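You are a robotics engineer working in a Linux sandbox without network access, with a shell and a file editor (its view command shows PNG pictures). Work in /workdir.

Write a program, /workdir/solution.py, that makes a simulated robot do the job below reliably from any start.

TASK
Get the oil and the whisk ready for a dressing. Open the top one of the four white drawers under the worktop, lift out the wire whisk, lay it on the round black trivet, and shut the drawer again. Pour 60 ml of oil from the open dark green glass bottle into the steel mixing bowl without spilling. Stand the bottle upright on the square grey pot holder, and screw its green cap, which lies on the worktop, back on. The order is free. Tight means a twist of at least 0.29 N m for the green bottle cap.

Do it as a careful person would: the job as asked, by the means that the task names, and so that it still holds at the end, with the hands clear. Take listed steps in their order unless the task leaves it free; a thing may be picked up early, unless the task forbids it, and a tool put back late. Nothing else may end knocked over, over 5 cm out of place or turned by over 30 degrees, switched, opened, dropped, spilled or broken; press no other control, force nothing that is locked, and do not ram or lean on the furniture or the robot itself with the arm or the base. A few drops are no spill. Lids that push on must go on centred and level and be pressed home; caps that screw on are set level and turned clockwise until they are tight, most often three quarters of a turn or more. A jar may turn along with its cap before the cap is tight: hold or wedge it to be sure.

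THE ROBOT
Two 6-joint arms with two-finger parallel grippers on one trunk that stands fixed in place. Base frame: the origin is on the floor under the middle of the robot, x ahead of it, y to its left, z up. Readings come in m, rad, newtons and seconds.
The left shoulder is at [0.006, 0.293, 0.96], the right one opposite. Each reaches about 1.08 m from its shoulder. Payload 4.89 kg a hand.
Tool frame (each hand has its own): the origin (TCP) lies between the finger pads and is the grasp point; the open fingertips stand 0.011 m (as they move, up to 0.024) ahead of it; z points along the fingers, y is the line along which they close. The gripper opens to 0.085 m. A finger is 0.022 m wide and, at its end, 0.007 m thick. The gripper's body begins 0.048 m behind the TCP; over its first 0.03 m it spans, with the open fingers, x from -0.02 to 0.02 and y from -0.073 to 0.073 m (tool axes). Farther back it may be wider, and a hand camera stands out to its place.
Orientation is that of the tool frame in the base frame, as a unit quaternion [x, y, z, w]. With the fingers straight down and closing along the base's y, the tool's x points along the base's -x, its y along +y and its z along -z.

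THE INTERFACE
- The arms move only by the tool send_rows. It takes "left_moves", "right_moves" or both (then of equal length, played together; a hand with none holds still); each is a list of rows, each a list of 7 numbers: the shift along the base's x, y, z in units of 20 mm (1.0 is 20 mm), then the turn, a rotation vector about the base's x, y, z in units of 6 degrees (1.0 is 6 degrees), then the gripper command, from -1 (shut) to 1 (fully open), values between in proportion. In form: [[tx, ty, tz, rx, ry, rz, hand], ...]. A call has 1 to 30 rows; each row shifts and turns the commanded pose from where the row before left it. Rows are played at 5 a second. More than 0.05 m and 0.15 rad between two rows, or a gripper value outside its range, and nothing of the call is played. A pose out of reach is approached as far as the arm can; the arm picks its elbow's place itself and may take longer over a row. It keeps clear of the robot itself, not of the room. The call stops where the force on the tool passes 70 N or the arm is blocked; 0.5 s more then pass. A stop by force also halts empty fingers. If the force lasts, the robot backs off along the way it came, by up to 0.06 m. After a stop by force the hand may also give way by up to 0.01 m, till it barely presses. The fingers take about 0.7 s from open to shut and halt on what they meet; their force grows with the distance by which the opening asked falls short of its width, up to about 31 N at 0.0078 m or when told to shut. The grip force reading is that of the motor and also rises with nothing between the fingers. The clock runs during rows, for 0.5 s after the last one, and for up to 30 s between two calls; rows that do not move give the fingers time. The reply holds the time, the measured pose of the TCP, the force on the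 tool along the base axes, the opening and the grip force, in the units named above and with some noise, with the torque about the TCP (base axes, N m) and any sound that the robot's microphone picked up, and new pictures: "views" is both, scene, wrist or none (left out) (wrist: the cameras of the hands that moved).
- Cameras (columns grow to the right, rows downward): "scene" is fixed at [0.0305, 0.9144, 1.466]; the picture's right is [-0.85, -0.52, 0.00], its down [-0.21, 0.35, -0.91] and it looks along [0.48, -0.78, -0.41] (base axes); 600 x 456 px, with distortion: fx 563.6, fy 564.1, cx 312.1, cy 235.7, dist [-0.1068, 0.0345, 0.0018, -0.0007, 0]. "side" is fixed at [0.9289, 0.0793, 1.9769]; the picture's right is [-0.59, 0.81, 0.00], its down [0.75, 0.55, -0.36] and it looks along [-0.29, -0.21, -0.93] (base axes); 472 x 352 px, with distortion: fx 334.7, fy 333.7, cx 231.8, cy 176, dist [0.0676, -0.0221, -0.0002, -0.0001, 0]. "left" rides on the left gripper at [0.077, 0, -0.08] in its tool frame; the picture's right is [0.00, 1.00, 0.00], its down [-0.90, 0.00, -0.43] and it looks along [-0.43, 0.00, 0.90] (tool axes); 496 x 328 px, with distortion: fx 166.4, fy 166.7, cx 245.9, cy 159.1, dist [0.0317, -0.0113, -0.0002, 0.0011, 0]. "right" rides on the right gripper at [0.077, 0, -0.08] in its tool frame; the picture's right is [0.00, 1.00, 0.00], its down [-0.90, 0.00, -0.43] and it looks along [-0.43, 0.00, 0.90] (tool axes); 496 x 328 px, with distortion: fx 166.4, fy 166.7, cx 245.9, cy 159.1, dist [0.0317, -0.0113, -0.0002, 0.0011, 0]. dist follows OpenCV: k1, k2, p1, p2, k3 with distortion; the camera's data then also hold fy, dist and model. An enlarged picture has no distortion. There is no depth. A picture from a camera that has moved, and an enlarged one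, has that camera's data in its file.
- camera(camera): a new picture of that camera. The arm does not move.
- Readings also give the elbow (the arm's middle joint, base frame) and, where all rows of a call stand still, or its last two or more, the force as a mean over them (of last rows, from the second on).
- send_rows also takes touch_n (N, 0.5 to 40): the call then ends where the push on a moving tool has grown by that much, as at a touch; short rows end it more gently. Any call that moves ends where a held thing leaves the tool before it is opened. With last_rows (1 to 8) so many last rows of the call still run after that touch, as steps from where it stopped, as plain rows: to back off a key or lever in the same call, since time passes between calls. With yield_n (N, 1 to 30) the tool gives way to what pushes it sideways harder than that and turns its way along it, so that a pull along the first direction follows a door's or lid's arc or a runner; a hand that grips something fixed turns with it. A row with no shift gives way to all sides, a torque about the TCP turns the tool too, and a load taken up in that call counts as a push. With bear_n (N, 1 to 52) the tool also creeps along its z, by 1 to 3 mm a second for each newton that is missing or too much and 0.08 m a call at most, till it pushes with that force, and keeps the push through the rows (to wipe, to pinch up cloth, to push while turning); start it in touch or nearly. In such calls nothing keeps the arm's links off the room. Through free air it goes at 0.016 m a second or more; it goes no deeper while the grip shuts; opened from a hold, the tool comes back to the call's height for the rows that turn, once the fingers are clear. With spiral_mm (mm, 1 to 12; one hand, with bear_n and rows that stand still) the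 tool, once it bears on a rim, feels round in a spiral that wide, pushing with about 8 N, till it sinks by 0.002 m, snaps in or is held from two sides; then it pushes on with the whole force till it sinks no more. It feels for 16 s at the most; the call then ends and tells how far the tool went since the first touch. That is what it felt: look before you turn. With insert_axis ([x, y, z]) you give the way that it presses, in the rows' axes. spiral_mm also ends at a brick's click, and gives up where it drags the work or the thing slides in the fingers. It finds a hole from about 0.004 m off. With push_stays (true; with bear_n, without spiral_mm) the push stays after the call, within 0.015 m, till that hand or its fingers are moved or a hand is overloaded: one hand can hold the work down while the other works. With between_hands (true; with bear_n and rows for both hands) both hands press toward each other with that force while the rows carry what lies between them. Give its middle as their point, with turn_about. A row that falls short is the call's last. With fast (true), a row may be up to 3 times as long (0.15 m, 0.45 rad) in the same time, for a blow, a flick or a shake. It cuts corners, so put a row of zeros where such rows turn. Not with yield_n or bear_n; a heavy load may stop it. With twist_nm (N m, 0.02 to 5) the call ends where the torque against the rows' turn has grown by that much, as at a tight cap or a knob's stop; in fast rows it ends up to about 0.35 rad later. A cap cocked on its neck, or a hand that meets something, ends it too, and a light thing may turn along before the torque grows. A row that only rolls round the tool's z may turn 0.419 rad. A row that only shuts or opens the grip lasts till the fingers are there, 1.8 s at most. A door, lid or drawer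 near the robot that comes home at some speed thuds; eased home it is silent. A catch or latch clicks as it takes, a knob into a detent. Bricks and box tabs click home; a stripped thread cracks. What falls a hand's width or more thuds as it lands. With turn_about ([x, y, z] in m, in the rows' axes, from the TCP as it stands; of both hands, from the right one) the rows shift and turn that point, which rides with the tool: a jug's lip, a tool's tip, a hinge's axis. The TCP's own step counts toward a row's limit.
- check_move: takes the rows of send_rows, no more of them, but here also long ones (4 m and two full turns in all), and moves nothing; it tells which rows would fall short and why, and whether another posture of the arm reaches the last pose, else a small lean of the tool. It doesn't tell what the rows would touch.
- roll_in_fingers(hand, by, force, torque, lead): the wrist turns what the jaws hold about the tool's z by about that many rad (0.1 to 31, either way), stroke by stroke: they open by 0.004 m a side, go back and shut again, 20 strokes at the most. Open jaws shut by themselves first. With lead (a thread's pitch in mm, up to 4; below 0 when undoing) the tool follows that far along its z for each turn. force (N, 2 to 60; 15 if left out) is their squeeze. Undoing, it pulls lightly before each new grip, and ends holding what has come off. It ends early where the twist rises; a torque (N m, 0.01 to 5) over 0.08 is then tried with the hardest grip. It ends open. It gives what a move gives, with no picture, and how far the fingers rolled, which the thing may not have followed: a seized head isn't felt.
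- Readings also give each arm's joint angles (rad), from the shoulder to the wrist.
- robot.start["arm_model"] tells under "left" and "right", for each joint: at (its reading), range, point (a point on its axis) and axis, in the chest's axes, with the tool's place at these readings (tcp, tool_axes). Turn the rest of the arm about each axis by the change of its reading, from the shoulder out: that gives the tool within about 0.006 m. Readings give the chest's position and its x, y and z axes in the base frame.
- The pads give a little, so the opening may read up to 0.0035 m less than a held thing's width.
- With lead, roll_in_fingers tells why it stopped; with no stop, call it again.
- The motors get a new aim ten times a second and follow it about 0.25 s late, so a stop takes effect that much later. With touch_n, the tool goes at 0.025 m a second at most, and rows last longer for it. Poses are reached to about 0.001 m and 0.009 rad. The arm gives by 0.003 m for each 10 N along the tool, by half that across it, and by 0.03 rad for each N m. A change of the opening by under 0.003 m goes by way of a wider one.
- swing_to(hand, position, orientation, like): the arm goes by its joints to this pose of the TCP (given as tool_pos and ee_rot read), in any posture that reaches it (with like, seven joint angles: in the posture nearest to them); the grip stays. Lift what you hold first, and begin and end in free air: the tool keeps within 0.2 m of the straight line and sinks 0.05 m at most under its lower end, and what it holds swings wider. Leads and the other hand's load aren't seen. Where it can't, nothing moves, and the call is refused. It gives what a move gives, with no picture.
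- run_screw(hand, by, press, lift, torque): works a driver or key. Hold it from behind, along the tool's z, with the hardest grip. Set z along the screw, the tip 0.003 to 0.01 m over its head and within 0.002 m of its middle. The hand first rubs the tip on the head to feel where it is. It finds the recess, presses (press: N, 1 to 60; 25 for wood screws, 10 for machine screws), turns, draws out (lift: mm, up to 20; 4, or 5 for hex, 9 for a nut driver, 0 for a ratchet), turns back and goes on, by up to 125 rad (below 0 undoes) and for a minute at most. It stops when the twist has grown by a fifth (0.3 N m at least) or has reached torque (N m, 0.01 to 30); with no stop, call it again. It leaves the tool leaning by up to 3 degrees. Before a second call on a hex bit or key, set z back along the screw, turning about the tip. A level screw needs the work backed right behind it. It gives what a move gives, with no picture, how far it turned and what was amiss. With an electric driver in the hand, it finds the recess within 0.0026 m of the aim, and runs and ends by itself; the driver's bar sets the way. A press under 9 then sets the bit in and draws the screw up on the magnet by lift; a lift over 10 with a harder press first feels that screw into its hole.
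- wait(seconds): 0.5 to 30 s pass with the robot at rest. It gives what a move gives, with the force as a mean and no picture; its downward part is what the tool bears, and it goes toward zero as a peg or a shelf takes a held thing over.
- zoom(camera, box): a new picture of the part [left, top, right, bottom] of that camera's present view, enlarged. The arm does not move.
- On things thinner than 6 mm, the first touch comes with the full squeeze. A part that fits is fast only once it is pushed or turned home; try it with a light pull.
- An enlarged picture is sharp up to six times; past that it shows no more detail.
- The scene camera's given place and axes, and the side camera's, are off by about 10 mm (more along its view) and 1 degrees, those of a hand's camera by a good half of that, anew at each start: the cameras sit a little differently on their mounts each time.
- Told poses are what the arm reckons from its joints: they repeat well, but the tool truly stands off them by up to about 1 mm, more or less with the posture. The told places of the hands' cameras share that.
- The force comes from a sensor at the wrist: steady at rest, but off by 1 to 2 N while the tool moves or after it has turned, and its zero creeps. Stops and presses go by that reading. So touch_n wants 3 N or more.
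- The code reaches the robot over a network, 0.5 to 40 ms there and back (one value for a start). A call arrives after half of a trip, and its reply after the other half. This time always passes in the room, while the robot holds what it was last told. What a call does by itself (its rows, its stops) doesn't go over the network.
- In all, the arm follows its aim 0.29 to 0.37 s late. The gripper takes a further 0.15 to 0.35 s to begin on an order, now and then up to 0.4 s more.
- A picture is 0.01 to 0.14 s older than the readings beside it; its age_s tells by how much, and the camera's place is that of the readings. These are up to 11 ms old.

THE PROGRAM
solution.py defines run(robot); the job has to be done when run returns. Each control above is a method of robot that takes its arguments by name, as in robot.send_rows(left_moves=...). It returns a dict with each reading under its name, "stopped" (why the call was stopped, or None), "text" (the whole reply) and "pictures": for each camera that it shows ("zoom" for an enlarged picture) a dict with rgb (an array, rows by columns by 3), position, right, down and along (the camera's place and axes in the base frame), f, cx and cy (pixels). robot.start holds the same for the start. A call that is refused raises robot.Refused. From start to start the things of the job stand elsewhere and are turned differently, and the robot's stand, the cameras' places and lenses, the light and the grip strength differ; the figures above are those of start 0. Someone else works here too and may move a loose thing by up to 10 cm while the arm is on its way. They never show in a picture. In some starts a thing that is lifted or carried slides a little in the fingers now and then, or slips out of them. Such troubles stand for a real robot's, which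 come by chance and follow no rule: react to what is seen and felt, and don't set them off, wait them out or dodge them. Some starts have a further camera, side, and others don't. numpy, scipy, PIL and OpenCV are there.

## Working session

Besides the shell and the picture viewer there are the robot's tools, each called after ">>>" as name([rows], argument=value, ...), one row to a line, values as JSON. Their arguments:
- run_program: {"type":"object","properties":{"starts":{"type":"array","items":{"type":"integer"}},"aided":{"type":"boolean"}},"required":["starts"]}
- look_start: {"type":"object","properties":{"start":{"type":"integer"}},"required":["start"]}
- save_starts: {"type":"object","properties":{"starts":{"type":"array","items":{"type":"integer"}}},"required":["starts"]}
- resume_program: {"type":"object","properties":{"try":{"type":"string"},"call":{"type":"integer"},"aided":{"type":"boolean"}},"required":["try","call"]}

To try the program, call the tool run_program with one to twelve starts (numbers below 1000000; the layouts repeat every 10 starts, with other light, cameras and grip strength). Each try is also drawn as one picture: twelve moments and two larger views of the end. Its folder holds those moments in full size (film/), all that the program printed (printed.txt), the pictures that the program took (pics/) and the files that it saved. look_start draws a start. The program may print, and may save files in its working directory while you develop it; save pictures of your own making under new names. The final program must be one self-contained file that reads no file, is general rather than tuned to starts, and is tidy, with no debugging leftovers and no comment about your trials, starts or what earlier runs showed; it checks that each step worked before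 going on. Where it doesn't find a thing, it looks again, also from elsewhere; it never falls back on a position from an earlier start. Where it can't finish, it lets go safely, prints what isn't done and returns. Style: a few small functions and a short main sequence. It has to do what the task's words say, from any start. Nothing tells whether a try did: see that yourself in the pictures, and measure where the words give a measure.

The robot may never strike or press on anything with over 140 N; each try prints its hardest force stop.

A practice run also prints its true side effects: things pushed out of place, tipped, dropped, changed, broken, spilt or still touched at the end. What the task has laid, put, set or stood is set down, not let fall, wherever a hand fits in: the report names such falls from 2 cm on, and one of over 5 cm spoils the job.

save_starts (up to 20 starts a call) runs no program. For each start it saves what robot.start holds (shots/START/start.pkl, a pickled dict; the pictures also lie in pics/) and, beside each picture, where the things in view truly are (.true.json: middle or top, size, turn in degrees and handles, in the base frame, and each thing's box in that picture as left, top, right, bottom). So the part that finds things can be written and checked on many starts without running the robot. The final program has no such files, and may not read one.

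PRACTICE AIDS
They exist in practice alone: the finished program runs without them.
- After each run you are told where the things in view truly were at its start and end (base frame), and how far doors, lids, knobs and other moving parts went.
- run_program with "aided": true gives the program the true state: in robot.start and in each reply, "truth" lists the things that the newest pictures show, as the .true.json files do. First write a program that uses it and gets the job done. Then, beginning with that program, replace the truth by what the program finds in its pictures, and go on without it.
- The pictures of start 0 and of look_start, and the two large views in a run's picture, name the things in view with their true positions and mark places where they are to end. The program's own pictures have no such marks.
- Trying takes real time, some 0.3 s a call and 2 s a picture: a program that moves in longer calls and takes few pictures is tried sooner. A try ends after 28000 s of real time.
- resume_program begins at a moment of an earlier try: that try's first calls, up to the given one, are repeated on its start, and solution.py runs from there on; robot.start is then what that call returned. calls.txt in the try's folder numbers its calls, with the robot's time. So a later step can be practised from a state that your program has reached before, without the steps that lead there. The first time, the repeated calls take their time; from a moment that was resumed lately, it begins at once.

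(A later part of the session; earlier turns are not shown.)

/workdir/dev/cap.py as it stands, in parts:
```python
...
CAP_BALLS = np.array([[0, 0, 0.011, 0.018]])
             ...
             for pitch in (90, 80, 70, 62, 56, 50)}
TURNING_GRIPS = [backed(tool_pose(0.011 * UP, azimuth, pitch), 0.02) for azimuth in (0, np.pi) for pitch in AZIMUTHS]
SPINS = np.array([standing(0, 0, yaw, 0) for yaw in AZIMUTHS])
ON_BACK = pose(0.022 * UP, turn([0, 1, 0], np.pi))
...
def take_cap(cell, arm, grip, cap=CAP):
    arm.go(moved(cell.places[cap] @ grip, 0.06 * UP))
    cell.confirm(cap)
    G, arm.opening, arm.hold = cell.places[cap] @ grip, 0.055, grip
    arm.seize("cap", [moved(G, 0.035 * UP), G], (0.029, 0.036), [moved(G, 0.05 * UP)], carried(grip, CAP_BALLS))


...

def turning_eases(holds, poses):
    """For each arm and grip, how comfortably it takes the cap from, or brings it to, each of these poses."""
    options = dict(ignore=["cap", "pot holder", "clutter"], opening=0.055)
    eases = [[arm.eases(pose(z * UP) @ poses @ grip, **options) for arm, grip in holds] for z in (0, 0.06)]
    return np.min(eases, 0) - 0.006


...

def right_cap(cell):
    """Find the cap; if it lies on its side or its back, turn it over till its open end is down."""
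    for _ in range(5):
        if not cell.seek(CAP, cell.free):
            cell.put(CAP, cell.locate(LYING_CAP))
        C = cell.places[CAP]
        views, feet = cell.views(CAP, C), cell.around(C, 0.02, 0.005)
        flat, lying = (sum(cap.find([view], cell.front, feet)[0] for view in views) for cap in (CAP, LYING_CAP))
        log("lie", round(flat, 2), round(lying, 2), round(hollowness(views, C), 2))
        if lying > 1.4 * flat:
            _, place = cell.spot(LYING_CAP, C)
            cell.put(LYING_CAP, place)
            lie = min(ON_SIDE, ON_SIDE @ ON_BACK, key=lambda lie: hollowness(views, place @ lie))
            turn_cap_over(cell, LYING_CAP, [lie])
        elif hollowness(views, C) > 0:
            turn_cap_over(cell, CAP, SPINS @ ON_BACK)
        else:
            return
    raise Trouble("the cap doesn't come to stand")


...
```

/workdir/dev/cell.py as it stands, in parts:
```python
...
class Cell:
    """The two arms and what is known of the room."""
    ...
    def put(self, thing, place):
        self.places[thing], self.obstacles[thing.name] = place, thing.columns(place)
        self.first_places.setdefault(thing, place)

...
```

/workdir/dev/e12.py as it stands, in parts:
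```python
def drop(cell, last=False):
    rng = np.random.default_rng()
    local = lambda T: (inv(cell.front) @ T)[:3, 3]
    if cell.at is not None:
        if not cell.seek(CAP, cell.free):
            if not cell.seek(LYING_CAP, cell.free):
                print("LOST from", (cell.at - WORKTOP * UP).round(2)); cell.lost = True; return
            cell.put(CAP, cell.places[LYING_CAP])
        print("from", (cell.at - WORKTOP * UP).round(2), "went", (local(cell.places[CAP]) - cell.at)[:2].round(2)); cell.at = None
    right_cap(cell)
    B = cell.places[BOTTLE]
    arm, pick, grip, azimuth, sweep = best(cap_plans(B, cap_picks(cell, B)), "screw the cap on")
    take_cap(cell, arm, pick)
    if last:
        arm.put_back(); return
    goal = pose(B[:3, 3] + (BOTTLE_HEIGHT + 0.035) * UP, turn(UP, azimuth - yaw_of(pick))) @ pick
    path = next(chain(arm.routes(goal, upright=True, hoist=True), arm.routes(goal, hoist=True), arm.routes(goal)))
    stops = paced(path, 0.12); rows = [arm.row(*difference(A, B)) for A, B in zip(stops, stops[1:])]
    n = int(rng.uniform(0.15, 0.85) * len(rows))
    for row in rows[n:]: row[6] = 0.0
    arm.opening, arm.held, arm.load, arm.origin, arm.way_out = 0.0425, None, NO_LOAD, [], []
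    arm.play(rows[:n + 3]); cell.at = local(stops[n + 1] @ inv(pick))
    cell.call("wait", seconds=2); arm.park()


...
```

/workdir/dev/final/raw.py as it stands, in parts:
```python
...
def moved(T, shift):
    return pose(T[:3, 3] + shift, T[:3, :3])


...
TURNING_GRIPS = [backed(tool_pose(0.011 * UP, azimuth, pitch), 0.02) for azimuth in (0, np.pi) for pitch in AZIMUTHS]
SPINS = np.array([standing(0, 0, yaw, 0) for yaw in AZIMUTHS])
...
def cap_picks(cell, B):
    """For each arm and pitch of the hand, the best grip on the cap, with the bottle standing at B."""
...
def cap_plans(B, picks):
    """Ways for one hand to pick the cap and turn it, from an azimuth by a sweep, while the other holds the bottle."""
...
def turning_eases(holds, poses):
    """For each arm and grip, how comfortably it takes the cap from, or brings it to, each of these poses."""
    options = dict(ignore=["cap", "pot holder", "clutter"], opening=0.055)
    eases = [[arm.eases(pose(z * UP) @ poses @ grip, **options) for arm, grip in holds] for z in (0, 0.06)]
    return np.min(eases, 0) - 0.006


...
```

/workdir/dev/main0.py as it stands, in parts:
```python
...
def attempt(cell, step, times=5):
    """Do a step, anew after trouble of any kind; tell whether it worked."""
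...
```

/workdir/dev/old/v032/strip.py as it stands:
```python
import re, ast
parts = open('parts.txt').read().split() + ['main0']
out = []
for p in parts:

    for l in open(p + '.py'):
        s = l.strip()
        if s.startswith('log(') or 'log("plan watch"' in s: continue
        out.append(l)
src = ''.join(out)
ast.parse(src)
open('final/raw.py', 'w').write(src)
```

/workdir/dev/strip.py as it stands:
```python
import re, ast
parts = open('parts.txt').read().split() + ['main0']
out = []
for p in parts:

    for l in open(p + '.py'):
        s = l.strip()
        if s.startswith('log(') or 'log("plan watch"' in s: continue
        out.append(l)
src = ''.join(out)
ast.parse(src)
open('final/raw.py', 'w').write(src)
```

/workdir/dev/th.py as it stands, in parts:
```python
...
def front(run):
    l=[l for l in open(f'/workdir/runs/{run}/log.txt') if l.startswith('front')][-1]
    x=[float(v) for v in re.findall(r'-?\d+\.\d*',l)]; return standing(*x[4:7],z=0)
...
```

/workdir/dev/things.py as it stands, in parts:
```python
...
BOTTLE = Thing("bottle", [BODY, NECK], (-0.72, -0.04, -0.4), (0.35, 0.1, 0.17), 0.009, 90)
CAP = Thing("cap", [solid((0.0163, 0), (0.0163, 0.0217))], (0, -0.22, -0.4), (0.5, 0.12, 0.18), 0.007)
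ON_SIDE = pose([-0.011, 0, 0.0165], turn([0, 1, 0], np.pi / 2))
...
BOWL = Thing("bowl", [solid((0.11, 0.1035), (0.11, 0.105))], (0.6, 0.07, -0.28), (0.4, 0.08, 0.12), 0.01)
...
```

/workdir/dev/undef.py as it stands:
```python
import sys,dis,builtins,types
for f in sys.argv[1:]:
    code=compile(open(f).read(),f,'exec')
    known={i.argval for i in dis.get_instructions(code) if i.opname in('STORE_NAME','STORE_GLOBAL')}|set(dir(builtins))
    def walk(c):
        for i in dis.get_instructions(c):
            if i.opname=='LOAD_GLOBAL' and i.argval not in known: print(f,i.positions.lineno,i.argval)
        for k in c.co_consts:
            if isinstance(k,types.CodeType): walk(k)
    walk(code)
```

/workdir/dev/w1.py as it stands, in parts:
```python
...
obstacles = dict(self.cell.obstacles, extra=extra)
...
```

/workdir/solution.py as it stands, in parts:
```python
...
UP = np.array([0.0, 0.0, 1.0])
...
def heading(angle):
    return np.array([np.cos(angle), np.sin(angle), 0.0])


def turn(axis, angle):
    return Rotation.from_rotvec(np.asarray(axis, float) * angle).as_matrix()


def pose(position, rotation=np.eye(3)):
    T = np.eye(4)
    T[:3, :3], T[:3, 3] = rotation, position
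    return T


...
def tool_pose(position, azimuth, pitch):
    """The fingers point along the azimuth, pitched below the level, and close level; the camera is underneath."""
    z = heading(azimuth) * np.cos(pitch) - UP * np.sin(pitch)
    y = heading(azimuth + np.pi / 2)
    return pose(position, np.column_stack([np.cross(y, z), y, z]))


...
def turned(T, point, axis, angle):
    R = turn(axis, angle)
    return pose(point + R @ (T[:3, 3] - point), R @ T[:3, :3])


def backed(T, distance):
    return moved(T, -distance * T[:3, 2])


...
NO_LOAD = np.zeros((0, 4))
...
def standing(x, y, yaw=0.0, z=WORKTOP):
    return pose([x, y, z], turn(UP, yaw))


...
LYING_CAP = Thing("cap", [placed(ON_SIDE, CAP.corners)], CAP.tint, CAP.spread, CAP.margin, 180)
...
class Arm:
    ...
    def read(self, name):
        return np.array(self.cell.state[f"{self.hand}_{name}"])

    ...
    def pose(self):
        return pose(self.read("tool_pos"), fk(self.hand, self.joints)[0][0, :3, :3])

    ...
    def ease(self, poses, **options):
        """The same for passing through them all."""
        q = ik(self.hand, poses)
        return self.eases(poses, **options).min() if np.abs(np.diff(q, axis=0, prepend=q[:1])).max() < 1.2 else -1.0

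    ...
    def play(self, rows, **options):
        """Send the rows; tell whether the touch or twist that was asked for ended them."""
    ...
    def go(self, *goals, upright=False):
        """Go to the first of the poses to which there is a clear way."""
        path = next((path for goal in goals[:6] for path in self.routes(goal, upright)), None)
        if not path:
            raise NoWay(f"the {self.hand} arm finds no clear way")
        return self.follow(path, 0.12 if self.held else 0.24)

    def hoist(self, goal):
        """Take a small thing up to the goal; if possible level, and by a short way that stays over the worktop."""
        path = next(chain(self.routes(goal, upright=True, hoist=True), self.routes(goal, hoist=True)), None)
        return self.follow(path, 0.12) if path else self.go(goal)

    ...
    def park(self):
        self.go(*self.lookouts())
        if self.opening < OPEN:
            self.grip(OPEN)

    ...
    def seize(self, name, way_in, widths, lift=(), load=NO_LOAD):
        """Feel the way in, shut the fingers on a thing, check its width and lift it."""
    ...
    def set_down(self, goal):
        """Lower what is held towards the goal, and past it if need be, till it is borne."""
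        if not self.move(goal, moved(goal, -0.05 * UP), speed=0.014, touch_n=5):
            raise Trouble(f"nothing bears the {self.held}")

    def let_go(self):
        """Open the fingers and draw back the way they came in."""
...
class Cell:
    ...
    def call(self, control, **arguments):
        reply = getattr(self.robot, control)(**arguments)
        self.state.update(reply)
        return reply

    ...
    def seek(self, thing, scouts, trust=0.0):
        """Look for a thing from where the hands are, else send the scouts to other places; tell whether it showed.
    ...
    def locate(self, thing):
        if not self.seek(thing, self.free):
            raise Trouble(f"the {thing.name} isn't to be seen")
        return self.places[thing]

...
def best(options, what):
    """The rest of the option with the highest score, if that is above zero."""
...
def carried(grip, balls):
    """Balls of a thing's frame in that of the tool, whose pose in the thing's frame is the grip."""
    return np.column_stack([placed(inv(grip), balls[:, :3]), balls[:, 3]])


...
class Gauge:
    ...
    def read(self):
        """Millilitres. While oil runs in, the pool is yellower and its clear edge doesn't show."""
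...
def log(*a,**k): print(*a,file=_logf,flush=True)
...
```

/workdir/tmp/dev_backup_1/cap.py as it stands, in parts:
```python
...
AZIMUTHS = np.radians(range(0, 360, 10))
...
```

```bash
cd /workdir/dev; cat > e14.py <<'E'


def run(robot):
    cell = Cell(robot)
    attempt(cell, survey); attempt(cell, stand_bottle)
    B = cell.places[BOTTLE]; F = cell.front
    holds = list(product(cell.arms, TURNING_GRIPS))
    print("first", (inv(F) @ cell.first_places[CAP])[:2, 3].round(2), "B", (inv(F) @ B)[:2, 3].round(2), "W", (inv(F) @ cell.places[BOWL])[:2, 3].round(2))
    for dx in (0, 0.06, 0.12):
        row = []
        for dy in (0, 0.08, 0.16):
            P = moved(cell.first_places[CAP], F[:3, :3] @ [dx, dy, 0])
            stood, laid = np.hsplit(turning_eases(holds, P @ np.vstack([SPINS, SPINS @ ON_SIDE])), 2)
            onward = np.minimum(laid, stood.max(1, keepdims=True)).max(0)
            cell.put(CAP, P)
            row.append("%2d/%2d/%d" % ((stood.max(1) > 0).sum(), (onward > 0).sum(), 1000 * max((o[0] for o in cap_plans(B, cap_picks(cell, B))), default=-1)))
        print(*row)
E
./mk main0 e14; time ./mocks 0 9
```

```text
first [0.08 0.26] B [0.11 0.12] W [0.4  0.18]|40/13/1 32/12/0 20/12/0|16/ 9/0 10/ 9/0 10/ 5/0|12/ 3/1  6/ 0/-1000  0/ 0/-1000|0 sim 36 cpu 41|
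first [0.08 0.26] B [0.08 0.1 ] W [0.34 0.18]|58/30/2 56/36/2 56/36/2|42/22/2 42/33/2 38/36/2|34/14/2 34/28/2 34/36/2|1 sim 36 cpu 42|
first [0.08 0.26] B [0.08 0.11] W [0.45 0.14]|58/28/2 58/36/2 58/36/2|46/30/2 46/36/2 42/36/2|38/32/2 38/36/2 38/36/2|3 sim 37 cpu 40|
first [0.08 0.26] B [0.13 0.12] W [0.35 0.2 ]|60/25/2 58/36/2 58/36/2|42/18/2 42/26/2 42/31/2|34/14/1 36/19/1 36/22/1|2 sim 35 cpu 41|
first [0.08 0.26] B [0.09 0.06] W [0.39 0.17]|58/36/2 58/36/2 54/36/2|46/35/2 46/36/2 42/36/2|40/28/2 38/32/2 38/36/2|5 sim 37 cpu 38|
first [0.08 0.26] B [0.13 0.12] W [0.41 0.2 ]|56/28/3 56/36/3 50/36/3|42/27/3 38/36/3 38/36/3|34/23/3 34/33/3 28/36/3|4 sim 38 cpu 40|
first [0.08 0.26] B [0.1  0.06] W [0.48 0.17]|58/36/2 58/36/2 58/36/2|46/36/2 46/36/2 42/36/2|42/34/2 38/36/2 38/36/2|6 sim 37 cpu 37|
first [0.08 0.26] B [0.11 0.04] W [0.35 0.2 ]|54/36/1 52/36/1 48/36/1|38/29/1 34/33/1 34/36/1|30/16/1 28/28/1 24/36/1|7 sim 34 cpu 36|
first [0.08 0.26] B [0.12 0.13] W [0.49 0.18]|48/25/3 42/36/3 38/33/3|30/23/3 30/36/3 24/36/3|24/27/3 24/36/3 24/36/3|9 sim 43 cpu 37|
first [0.08 0.26] B [0.13 0.12] W [0.38 0.16]|46/16/1 42/19/1 28/16/1|22/11/1 22/13/1 18/13/1|18/ 8/1 14/10/1 14/10/1|8 sim 35 cpu 37|
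real	3m17.774s
user	6m12.523s
sys	0m0.606s
```

```bash
cd /workdir/dev; python3 - <<'E'
s=open('cap.py').read()
def rep(a,b):
    global s
    assert a in s, a
    s=s.replace(a,b)
rep('''TURNING_GRIPS = [backed(tool_pose(0.011 * UP, azimuth, pitch), 0.02) for azimuth in (0, np.pi) for pitch in AZIMUTHS]
''','''# Grips all round the cap that shut on its sides or on its ends.
TURNING_GRIPS = [pose(0.011 * UP, turn([1, 0, 0], roll)) @ backed(tool_pose([0, 0, 0], 0, pitch), 0.02)
                 for roll in np.radians([0, 90, 180, 270]) for pitch in AZIMUTHS]
''')
rep('''    arm.seize("cap", [moved(G, 0.035 * UP), G], (0.029, 0.036), [moved(G, 0.05 * UP)], carried(grip, CAP_BALLS))
''','''    widths = np.ptp(cap.corners @ grip[:3, 1]) + np.array([-0.0035, 0.0035])
    arm.seize("cap", [moved(G, 0.035 * UP), G], widths, [moved(G, 0.05 * UP)], carried(grip, CAP_BALLS))
''')
a=s.index('def turning_eases'); b=s.index('def right_cap')
s=s[:a]+'''def comforts(holds, poses):
    """For each arm and grip, how comfortably, from 0 to 1, it takes the cap from or brings it to each pose."""
    options = dict(ignore=["cap", "pot holder", "clutter"], opening=0.055)
    eases = [[arm.eases(pose(z * UP) @ poses @ grip, **options) for arm, grip in holds] for z in (0, 0.06)]
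    return np.tanh(np.maximum(np.min(eases, 0) - 0.006, 0) / 0.004)


def turn_cap_over(cell, cap, lies):
    """Stand the cap, which lies in any of these poses, where it first was; or lay it so that further grips can."""
    holds, ends = list(product(cell.arms, TURNING_GRIPS)), cell.first_places[CAP] @ np.vstack([SPINS, SPINS @ ON_SIDE])
    taken, brought = comforts(holds, cell.places[cap] @ lies), comforts(holds, ends)
    worths = np.repeat([1.0, 0.0], len(SPINS))
    for _ in range(3):
        worths = np.maximum(worths, 0.2 * np.max(brought * np.max(brought * worths, 1, keepdims=True), 0))
    options = ((first.max() * last.max(), *hold, lies[first.argmax()], ends[last.argmax()])
               for hold, first, last in zip(holds, taken, brought * worths))
    arm, grip, lie, end = best(options, "turn the cap over")
    log("grip", grip[:3, 1], grip[:3, 2], "end up", end[2, 2])
    take_cap(cell, arm, lie @ grip, cap)
    arm.hoist(moved(end @ grip, 0.04 * UP))
    arm.set_down(end @ grip)
    arm.let_go()
    cell.put(CAP, cell.first_places[CAP])
    arm.park()


'''+s[b:]
rep('for _ in range(5):\n        if not cell.seek(CAP','for _ in range(6):\n        if not cell.seek(CAP')
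rep('lie = min(ON_SIDE, ON_SIDE @ ON_BACK, key','lie = min(ON_SIDE, standing(0, 0, np.pi, 0) @ ON_SIDE, key')
open('cap.py','w').write(s)
E
cat > e13.py <<'E'


def run(robot):
    cell = Cell(robot)
    attempt(cell, survey); attempt(cell, stand_bottle)
    rng = np.random.default_rng(1); B = cell.places[BOTTLE]
    holds, ends = list(product(cell.arms, TURNING_GRIPS)), cell.first_places[CAP] @ np.vstack([SPINS, SPINS @ ON_SIDE])
    t = time.time(); brought = comforts(holds, ends); print("cpu", round(time.time() - t, 1))
    worths = np.repeat([1.0, 0.0], len(SPINS))
    for _ in range(3):
        worths = np.maximum(worths, 0.2 * np.max(brought * np.max(brought * worths, 1, keepdims=True), 0))
        print((worths[36:] > 0).sum(), end=" ")
    out = []
    while len(out) < 12:
        x, y = [0.14, 0.22] + rng.normal(size=2) * 0.085
        C = cell.front @ standing(x, y, rng.uniform(0, 7))
        if x < 0.025 or norm((C - B)[:2, 3]) < 0.055 or norm((C - cell.places[BOWL])[:2, 3]) < 0.09: continue
        out.append([(comforts(holds, C @ lies).max(1) * (brought * worths).max(1)).max() for lies in ([ON_SIDE], SPINS @ ON_BACK)])
    print("side back", np.sum(np.array(out) > 0, 0), np.median(out, 0))
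E
./mk main0 e13; python3 undef.py ../solution.py; (for k in 0 8; do ./mocks $k $k & done; wait; ./mocks 1 2)
```

```text
cpu 6.1|16 36 36 side back [11 12] [0.1996 0.0399]|8 sim 35 cpu 60|
cpu 6.3|13 31 36 side back [ 8 12] [0.0393 0.0392]|0 sim 36 cpu 61|
cpu 6.2|30 36 36 side back [12 12] [0.9964 0.1993]|1 sim 36 cpu 62|
cpu 6.2|25 36 36 side back [11 12] [0.981  0.1983]|2 sim 35 cpu 62|
```

```bash
cd /workdir/dev; python3 - <<'E'
s=open('e12.py').read()
a=s.index('    goal = pose('); b=s.index('    cell.call("wait"')
s=s[:a]+'''    h = rng.uniform(0.09, 0.16)
    for _ in range(400):
        G = moved(arm.origin[0], h * UP + 0.04 * cell.front[:3, 0]); G = turned(G, G[:3, 3], heading(rng.uniform(0, 7)), rng.uniform(0.4, 0.9))
        if arm.ease([arm.pose, G]) > 0.02: break
    else:
        G = moved(arm.pose, 0.08 * UP)
    arm.go(G)
    arm.opening, arm.held, arm.load, arm.origin, arm.way_out = 0.06, None, NO_LOAD, [], []
    arm.play([arm.row()] * 5); cell.at = local(G @ inv(pick))
'''+s[b:]
open('e15.py','w').write(s)
E
./mk main0 e15; python3 undef.py ../solution.py; python3 mock2.py 0 2>&1 | tail -5
```

```text
from [0.08 0.26 0.13] went [-0.  0.]
rows 6 x 0.07 0.07 clear 0.018 tilt 0 dq 0.04 cpu 1798025600.5
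from [0.08 0.26 0.13] went [-0.  0.]
rows 3 x 0.07 0.07 clear 0.019 tilt 0 dq 0.0 cpu 1798025601.1
0 sim 113 cpu 8
```

>>> run_program(starts=[0,8,2,10], aided=true)

```text
start 0: the program ran to its end; ended at 191 s after 229 calls; force stops 0; side effects: none; picture: runs/037_start0/film.png
truly, at the start (base frame, m): top worktop drawer middle [0.828, -0.329, 0.746], slid to 0.0 (shut 0.0, open 0.475); trivet middle [0.66, -0.381, 0.879], turned -46.0 degrees; olive oil bottle middle [0.932, 0.04, 1.016], turned 148.0 degrees; steel mixing bowl middle [1.065, -0.307, 0.922], turned -49.0 degrees; pot holder middle [0.814, -0.15, 0.876], turned -142.0 degrees
truly, at the end (base frame, m): top worktop drawer middle [0.828, -0.329, 0.746], slid to 0.0 (shut 0.0, open 0.475); trivet middle [0.66, -0.381, 0.879], turned -46.0 degrees; olive oil bottle middle [0.808, -0.137, 1.026], turned 92.0 degrees; steel mixing bowl middle [1.065, -0.307, 0.922], turned -49.0 degrees; pot holder middle [0.814, -0.15, 0.876], turned -142.0 degrees
truly, parts that move: top worktop drawer slides from 0 (shut) to 475 (open) mm: 0 at the start, 0 to 0 on the way, 0 at the end; second worktop drawer slides from 0 (shut) to 475 (open) mm: 0 at the start, 0 to 0 on the way, 0 at the end
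from [0.08 0.25 0.13] went [ 0.28 -0.01]
drop: unsupported operand type(s) for -: 'float' and 'NoneType'
drop: unsupported operand type(s) for -: 'float' and 'NoneType'
drop: unsupported operand type(s) for -: 'float' and 'NoneType'
drop: unsupported operand type(s) for -: 'float' and 'NoneType'

start 8: the program ran to its end; ended at 107 s after 124 calls; force stops 0; side effects: none; picture: runs/037_start8/film.png
truly, at the start (base frame, m): top worktop drawer middle [0.758, -0.258, 0.746], slid to 0.0 (shut 0.0, open 0.475); trivet middle [0.579, -0.231, 0.879], turned 162.0 degrees; olive oil bottle middle [0.957, 0.04, 1.016], turned 70.0 degrees; steel mixing bowl middle [0.969, -0.24, 0.922], turned 122.0 degrees; pot holder middle [0.756, -0.092, 0.876], turned -135.0 degrees
truly, at the end (base frame, m): top worktop drawer middle [0.758, -0.258, 0.746], slid to 0.0 (shut 0.0, open 0.475); trivet middle [0.579, -0.231, 0.879], turned 162.0 degrees; olive oil bottle middle [0.744, -0.083, 1.026], turned 0.0 degrees; steel mixing bowl middle [0.969, -0.24, 0.922], turned 122.0 degrees; pot holder middle [0.756, -0.092, 0.876], turned -135.0 degrees
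truly, parts that move: top worktop drawer slides from 0 (shut) to 475 (open) mm: 0 at the start, 0 to 0 on the way, 0 at the end; second worktop drawer slides from 0 (shut) to 475 (open) mm: 0 at the start, 0 to 0 on the way, 0 at the end
from [0.13 0.25 0.11] went [0.18 0.05]
drop: no arm can screw the cap on
drop: no arm can screw the cap on
drop: no arm can screw the cap on
drop: no arm can turn the cap over

start 2: the program ran to its end; ended at 322 s after 224 calls; force stops 0; side effects: olive oil/cap was dropped, not set down; picture: runs/037_start2/film.png
truly, at the start (base frame, m): top worktop drawer middle [0.918, -0.247, 0.746], slid to 0.0 (shut 0.0, open 0.475); trivet middle [0.799, -0.339, 0.879], turned 3.0 degrees; olive oil bottle middle [0.881, 0.206, 1.016], turned 70.0 degrees; steel mixing bowl middle [1.02, -0.05, 0.922], turned -90.0 degrees; pot holder middle [0.8, -0.13, 0.876], turned -90.0 degrees
truly, at the end (base frame, m): top worktop drawer middle [0.918, -0.247, 0.746], slid to 0.0 (shut 0.0, open 0.475); trivet middle [0.799, -0.339, 0.879], turned 3.0 degrees; olive oil bottle middle [0.786, -0.13, 1.026], turned 2.0 degrees; steel mixing bowl middle [1.02, -0.05, 0.922], turned -90.0 degrees; pot holder middle [0.8, -0.13, 0.876], turned -90.0 degrees
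truly, parts that move: top worktop drawer slides from 0 (shut) to 475 (open) mm: 0 at the start, 0 to 0 on the way, 0 at the end; kitchen scale tare button slides from 0 (shut) to 2 (open) mm: -0 at the start, -0 to -0 on the way, -0 at the end; second worktop drawer slides from 0 (shut) to 475 (open) mm: 0 at the start, 0 to 0 on the way, 0 at the end; right base cupboard door turns from 0 (shut) to 108 (open) degrees: 0 at the start, 0 to 0 on the way, 0 at the end
from [0.12 0.28 0.12] went [0.08 0.11]
from [0.2  0.38 0.13] went [ 0.02 -0.01]
from [0.27 0.38 0.11] went [-0.    0.19]
keep: the cap slipped out of the right hand

start 10: the program ran to its end; ended at 158 s after 135 calls; force stops 0; side effects: none; picture: runs/037_start10/film.png
truly, at the start (base frame, m): top worktop drawer middle [0.828, -0.329, 0.746], slid to 0.0 (shut 0.0, open 0.475); trivet middle [0.66, -0.381, 0.879], turned -46.0 degrees; olive oil bottle middle [0.932, 0.04, 1.016], turned 148.0 degrees; steel mixing bowl middle [1.065, -0.307, 0.922], turned -49.0 degrees; pot holder middle [0.814, -0.15, 0.876], turned -142.0 degrees
truly, at the end (base frame, m): top worktop drawer middle [0.828, -0.329, 0.746], slid to 0.0 (shut 0.0, open 0.475); trivet middle [0.66, -0.381, 0.879], turned -46.0 degrees; olive oil bottle middle [0.806, -0.142, 1.026], turned 90.0 degrees; steel mixing bowl middle [1.065, -0.307, 0.922], turned -49.0 degrees; pot holder middle [0.814, -0.15, 0.876], turned -142.0 degrees
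truly, parts that move: top worktop drawer slides from 0 (shut) to 475 (open) mm: 0 at the start, 0 to 0 on the way, 0 at the end; second worktop drawer slides from 0 (shut) to 475 (open) mm: 0 at the start, 0 to 0 on the way, 0 at the end
from [0.08 0.25 0.13] went [-0.01  0.01]
from [0.07 0.26 0.13] went [-0. -0.]
from [0.07 0.26 0.13] went [-0.01  0.01]
```

```bash
cd /workdir/dev; cp old/v032/solution.py ../solution.py; cat > capl <<'E'
#!/bin/bash
for d in /workdir/runs/$1_*; do echo $d; grep "^lie\|^plan turn\|TROUBLE\|^=====\|^grip" $d/log.txt | sed 's/plan turn the cap over/turn/; s/===== /=/; s/  */ /g; s/\(\.[0-9][0-9]\)[0-9e-]*/\1/g' | tr '\n' ';' | cut -c1-1100; echo; done
E
chmod +x capl; ./capl 037
```

```text
/workdir/runs/037_start0
=survey;=stand_bottle;=drop;lie 1.31 0.99 -0.49;=drop;TROUBLE Traceback (most recent call last):;=drop;TROUBLE Traceback (most recent call last):;=drop;TROUBLE Traceback (most recent call last):;=drop;TROUBLE Traceback (most recent call last):;

/workdir/runs/037_start10
=survey;=stand_bottle;=drop;lie 1.3 0.97 -0.47;=drop;lie 1.28 1.0 -0.45;=drop;lie 1.31 1.02 -0.45;=keep;lie 1.33 1.02 -0.46;

/workdir/runs/037_start2
=survey;=stand_bottle;=drop;lie 1.26 1.17 -0.51;=drop;lie 1.4 1.14 -0.47;=drop;lie 1.45 1.12 -0.49;=keep;lie 1.02 1.0 0.39;turn 0.19 ['left'];grip [0. 1. 0.] [0.86 0. 0.5 ] end up 2.22;lie 0.87 1.33 -0.51;turn 0.99 ['right'];grip [0. 1. 0.] [ 0.64 0. -0.76 ] end up 1.0;TROUBLE the cap slipped out of the right hand;=keep;lie 0.65 0.74 1.04;turn 0.19 ['left'];grip [ 0. -1. 0.] [0.34 0. 0.93] end up 2.22;lie 0.77 1.12 -0.54;turn 0.97 ['left'];grip [ 0. -1. 0.] [ 0.93 -0. -0.34 ] end up 1.0;lie 1.3 1.32 -0.41;

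/workdir/runs/037_start8
=survey;=stand_bottle;=drop;lie 1.14 0.88 -0.43;=drop;lie 0.94 1.24 -0.52;TROUBLE no arm can screw the cap on;=drop;lie 0.89 1.2 -0.5;TROUBLE no arm can screw the cap on;=drop;lie 1.04 1.23 -0.35;TROUBLE no arm can screw the cap on;=drop;lie 0.88 1.23 -0.44;turn 0.0 ['left'];TROUBLE no arm can turn the cap over;
```

```bash
cd /workdir/runs; grep -A16 -m1 "TROUBLE Trace" 037_start0/log.txt | cut -c1-160; grep -h "^lie" */log.txt | awk '{r=$3/($2+1e-9); if (r>0.97) printf "%.2f/%s ", r, $4; }' | tr ' ' '\n' | sort -n | tr '\n' ' '
```

```text
TROUBLE Traceback (most recent call last):
  File "solution.py", line 1720, in attempt
    step(cell)
    ~~~~^^^^^^
  File "solution.py", line 1750, in drop
    right_cap(cell)
    ~~~~~~~~~^^^^^^
  File "solution.py", line 1561, in right_cap
    cell.put(CAP, cell.locate(LYING_CAP))
                  ~~~~~~~~~~~^^^^^^^^^^^
  File "solution.py", line 955, in locate
    if not self.seek(thing, self.free):
           ~~~~~~~~~^^^^^^^^^^^^^^^^^^
  File "solution.py", line 938, in seek
    last, place = self.places.get(thing), self.glance(thing)
                                          ~~~~~~~~~~~^^^^^^^
  File "solution.py", line 928, in glance
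0.98/0.39 0.98/1.05 0.99/0.29 0.99/0.53 1.02/-0.41 1.06/1.36 1.10/0.59 1.13/1.02 1.14/1.04 1.18/-0.35 1.32/-0.52 1.35/-0.5 1.40/-0.44 1.45/-0.54 1.53/-0.51 1.54/-0.55 1.59/-0.69 1.60/-0.54 1.62/-0.7 1.64/-0.7 1.65/-0.73 1.67/-0.8 1.68/-0.97 1.79/-0.68 1.82/-0.77 1.84/-0.77 1.93/-0.63 1.96/-0.61 1.98/-0.6 2.00/-0.61 2.06/-0.5 2.07/-0.63 2.10/-0.63 2.23/-0.65 2.49/-0.6 
```

```bash
cd /workdir/dev; python3 - <<'E'
s=open('cap.py').read()
s=s.replace('''            cell.put(CAP, cell.locate(LYING_CAP))''','''            cell.obstacles.pop("cap", None)
            cell.put(CAP, cell.locate(LYING_CAP))''').replace('lying > 1.4 * flat','lying > 1.25 * flat')
open('cap.py','w').write(s)
E
cat > e16.py <<'E'


_hollow, SIGN = hollowness, [1]
def hollowness(views, C):
    return SIGN[0] * _hollow(views, C)


def run(robot):
    cell = Cell(robot)
    attempt(cell, survey); attempt(cell, stand_bottle)
    for SIGN[0] in (-1, 1):
        print(attempt(cell, right_cap, 3), cell.state["time_s"])
E
./mk main0 e16; python3 undef.py ../solution.py
```

```text
(no output)
```

>>> run_program(starts=[0,8], aided=true)

```text
start 0: the program ran to its end; ended at 592 s after 358 calls; force stops 0; side effects: none; picture: runs/038_start0/film.png
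truly, at the start (base frame, m): top worktop drawer middle [0.828, -0.329, 0.746], slid to 0.0 (shut 0.0, open 0.475); trivet middle [0.66, -0.381, 0.879], turned -46.0 degrees; olive oil bottle middle [0.932, 0.04, 1.016], turned 148.0 degrees; steel mixing bowl middle [1.065, -0.307, 0.922], turned -49.0 degrees; pot holder middle [0.814, -0.15, 0.876], turned -142.0 degrees
truly, at the end (base frame, m): top worktop drawer middle [0.828, -0.329, 0.746], slid to 0.0 (shut 0.0, open 0.475); trivet middle [0.66, -0.381, 0.879], turned -46.0 degrees; olive oil bottle middle [0.806, -0.137, 1.026], turned 92.0 degrees; steel mixing bowl middle [1.065, -0.307, 0.922], turned -49.0 degrees; pot holder middle [0.814, -0.15, 0.876], turned -142.0 degrees
truly, parts that move: top worktop drawer slides from 0 (shut) to 475 (open) mm: 0 at the start, 0 to 0 on the way, 0 at the end; second worktop drawer slides from 0 (shut) to 475 (open) mm: 0 at the start, 0 to 0 on the way, 0 at the end
True 257.9
right_cap: the cap doesn't come to stand
True 591.7

start 8: the program ran to its end; ended at 312 s after 209 calls; force stops 0; side effects: none; picture: runs/038_start8/film.png
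truly, at the start (base frame, m): top worktop drawer middle [0.758, -0.258, 0.746], slid to 0.0 (shut 0.0, open 0.475); trivet middle [0.579, -0.231, 0.879], turned 162.0 degrees; olive oil bottle middle [0.957, 0.04, 1.016], turned 70.0 degrees; steel mixing bowl middle [0.969, -0.24, 0.922], turned 122.0 degrees; pot holder middle [0.756, -0.092, 0.876], turned -135.0 degrees
truly, at the end (base frame, m): top worktop drawer middle [0.758, -0.258, 0.746], slid to 0.0 (shut 0.0, open 0.475); trivet middle [0.579, -0.231, 0.879], turned 162.0 degrees; olive oil bottle middle [0.745, -0.083, 1.026], turned 1.0 degrees; steel mixing bowl middle [0.969, -0.24, 0.922], turned 122.0 degrees; pot holder middle [0.756, -0.092, 0.876], turned -135.0 degrees
truly, parts that move: top worktop drawer slides from 0 (shut) to 475 (open) mm: 0 at the start, 0 to 0 on the way, 0 at the end; second worktop drawer slides from 0 (shut) to 475 (open) mm: 0 at the start, 0 to 0 on the way, 0 at the end
True 179.6
True 311.3
```

```bash
cd /workdir/dev; cp old/v032/solution.py ../solution.py; sed -i 's/1-1100/1-1600/' capl; ./capl 038
```

```text
/workdir/runs/038_start0
=survey;=stand_bottle;=right_cap;lie 1.29 1.03 0.48;turn 0.03 ['left'];grip [ 0. -1. 0.] [0.86 0. 0.5 ] end up 2.22;lie 0.58 1.13 0.53;turn 0.16 ['left'];grip [ 0. -0. -1.] [ 0.76 -0.64 0. ] end up 2.22;lie 0.77 1.05 0.53;turn 0.18 ['left'];grip [ 0. -0. -1.] [ 0.86 0.5 -0. ] end up 2.22;lie 0.56 1.15 0.55;turn 0.19 ['left'];grip [0. 0. 1.] [ 0.86 -0.5 0. ] end up 2.22;lie 0.6 1.11 0.46;turn 0.99 ['left'];grip [0. 1. 0.] [ 0.64 0. -0.76 ] end up 1.0;lie 0.61 0.65 -1.14;=right_cap;lie 0.63 0.65 1.01;turn 0.03 ['left'];grip [ 0. -1. 0.] [0.86 0. 0.5 ] end up 2.22;lie 0.67 0.98 -0.6;turn 0.72 ['left'];grip [0. 1. 0.]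 [ 0.86 0. -0.5 ] end up 0.99;lie 0.67 0.64 1.13;turn 0.03 ['left'];grip [ 0. -1. 0.] [0.86 0. 0.5 ] end up 2.22;lie 0.62 1.02 -0.5;turn 0.86 ['left'];grip [0. 1. 0.] [ 0.86 0. -0.5 ] end up 0.99;lie 0.67 0.66 1.16;turn 0.03 ['left'];grip [ 0. -1. 0.] [0.86 0. 0.5 ] end up 2.22;lie 0.68 1.04 -0.51;turn 0.19 ['left'];grip [0. 0. 1.] [ 0.86 -0.5 0. ] end up 2.22;TROUBLE the cap doesn't come to stand;=right_cap;lie 0.68 1.2 -0.43;turn 0.19 ['left'];grip [0. 0. 1.] [ 0.93 -0.34 0. ] end up 2.22;lie 0.64 1.12 -0.46;turn 0.99 ['left'];grip [0. 1. 0.] [ 0.64 0. -0.76 ] end up 1.0;lie 1.33 0.98 -0.49;

/workdir/runs/038_start8
=survey;=stand_bottle;=right_cap;lie 1.12 0.89 0.45;turn 0.03 ['left'];grip [0. 1. 0.] [0.5 0. 0.86] end up 2.22;lie 0.56 0.94 0.55;turn 0.19 ['left'];grip [0. 1. 0.] [1. 0. 0.] end up 2.22;lie 0.54 0.87 0.67;turn 0.99 ['left'];grip [0. 1. 0.] [ 0.5 0. -0.86] end up 1.0;lie 0.54 0.58 -1.23;=right_cap;lie 0.54 0.62 1.28;turn 0.03 ['left'];grip [0. 1. 0.] [0.5 0. 0.86] end up 2.22;lie 0.56 0.92 -0.52;turn 0.19 ['left'];grip [0. 1. 0.] [1. 0. 0.] end up 2.22;lie 0.53 0.9 -0.6;turn 0.99 ['left'];grip [0. 1. 0.] [ 0.5 0. -0.86] end up 1.0;lie 1.18 0.96 -0.46;
```

```bash
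cd /workdir/dev; ./mk; ./mocks 0 9 2>&1 | grep -c "Done\."; python3 strip.py; awk 'length>120' final/raw.py; python3 undef.py final/raw.py; cp final/raw.py ../solution.py; mkdir -p old/v039; cp *.py old/v039/; cp final/raw.py old/v039/solution.py; diff old/v032/solution.py ../solution.py | grep "^>" | cut -c1-125 | head -40
```

```text
10
> def on_pad(place, holder):
>     """Whether a place lies on the pot holder, or too near its edge for a thing to stand beside it."""
>     return cv2.pointPolygonTest(PAD[:, :2].astype(np.float32), (inv(holder) @ place)[:2, 3].tolist(), True) > -0.011
> 
> 
>         raised = thing in (BOTTLE, CAP, LYING_CAP) and HOLDER in self.places and on_pad(place, self.places[HOLDER])
> # Grips all round the cap that shut on its sides or on its ends.
> TURNING_GRIPS = [pose(0.011 * UP, turn([1, 0, 0], roll)) @ backed(tool_pose([0, 0, 0], 0, pitch), 0.02)
>                  for roll in np.radians([0, 90, 180, 270]) for pitch in AZIMUTHS]
>     widths = np.ptp(cap.corners @ grip[:3, 1]) + np.array([-0.0035, 0.0035])
>     arm.seize("cap", [moved(G, 0.035 * UP), G], widths, [moved(G, 0.05 * UP)], carried(grip, CAP_BALLS))
> def comforts(holds, poses):
>     """For each arm and grip, how comfortably, from 0 to 1, it takes the cap from or brings it to each pose."""
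>     return np.tanh(np.maximum(np.min(eases, 0) - 0.006, 0) / 0.004)
>     """Stand the cap, which lies in any of these poses, where it first was; or lay it so that further grips can."""
>     taken, brought = comforts(holds, cell.places[cap] @ lies), comforts(holds, ends)
>     worths = np.repeat([1.0, 0.0], len(SPINS))
>     for _ in range(3):
>         worths = np.maximum(worths, 0.2 * np.max(brought * np.max(brought * worths, 1, keepdims=True), 0))
>     options = ((first.max() * last.max(), *hold, lies[first.argmax()], ends[last.argmax()])
>                for hold, first, last in zip(holds, taken, brought * worths))
>     arm.hoist(moved(end @ grip, 0.04 * UP))
>     for _ in range(6):
>             cell.obstacles.pop("cap", None)
>         if lying > 1.25 * flat:
>             lie = min(ON_SIDE, standing(0, 0, np.pi, 0) @ ON_SIDE, key=lambda lie: hollowness(views, place @ lie))
>             "cap screwed tight": seen and attempt(cell, cap_bottle, 8),
```

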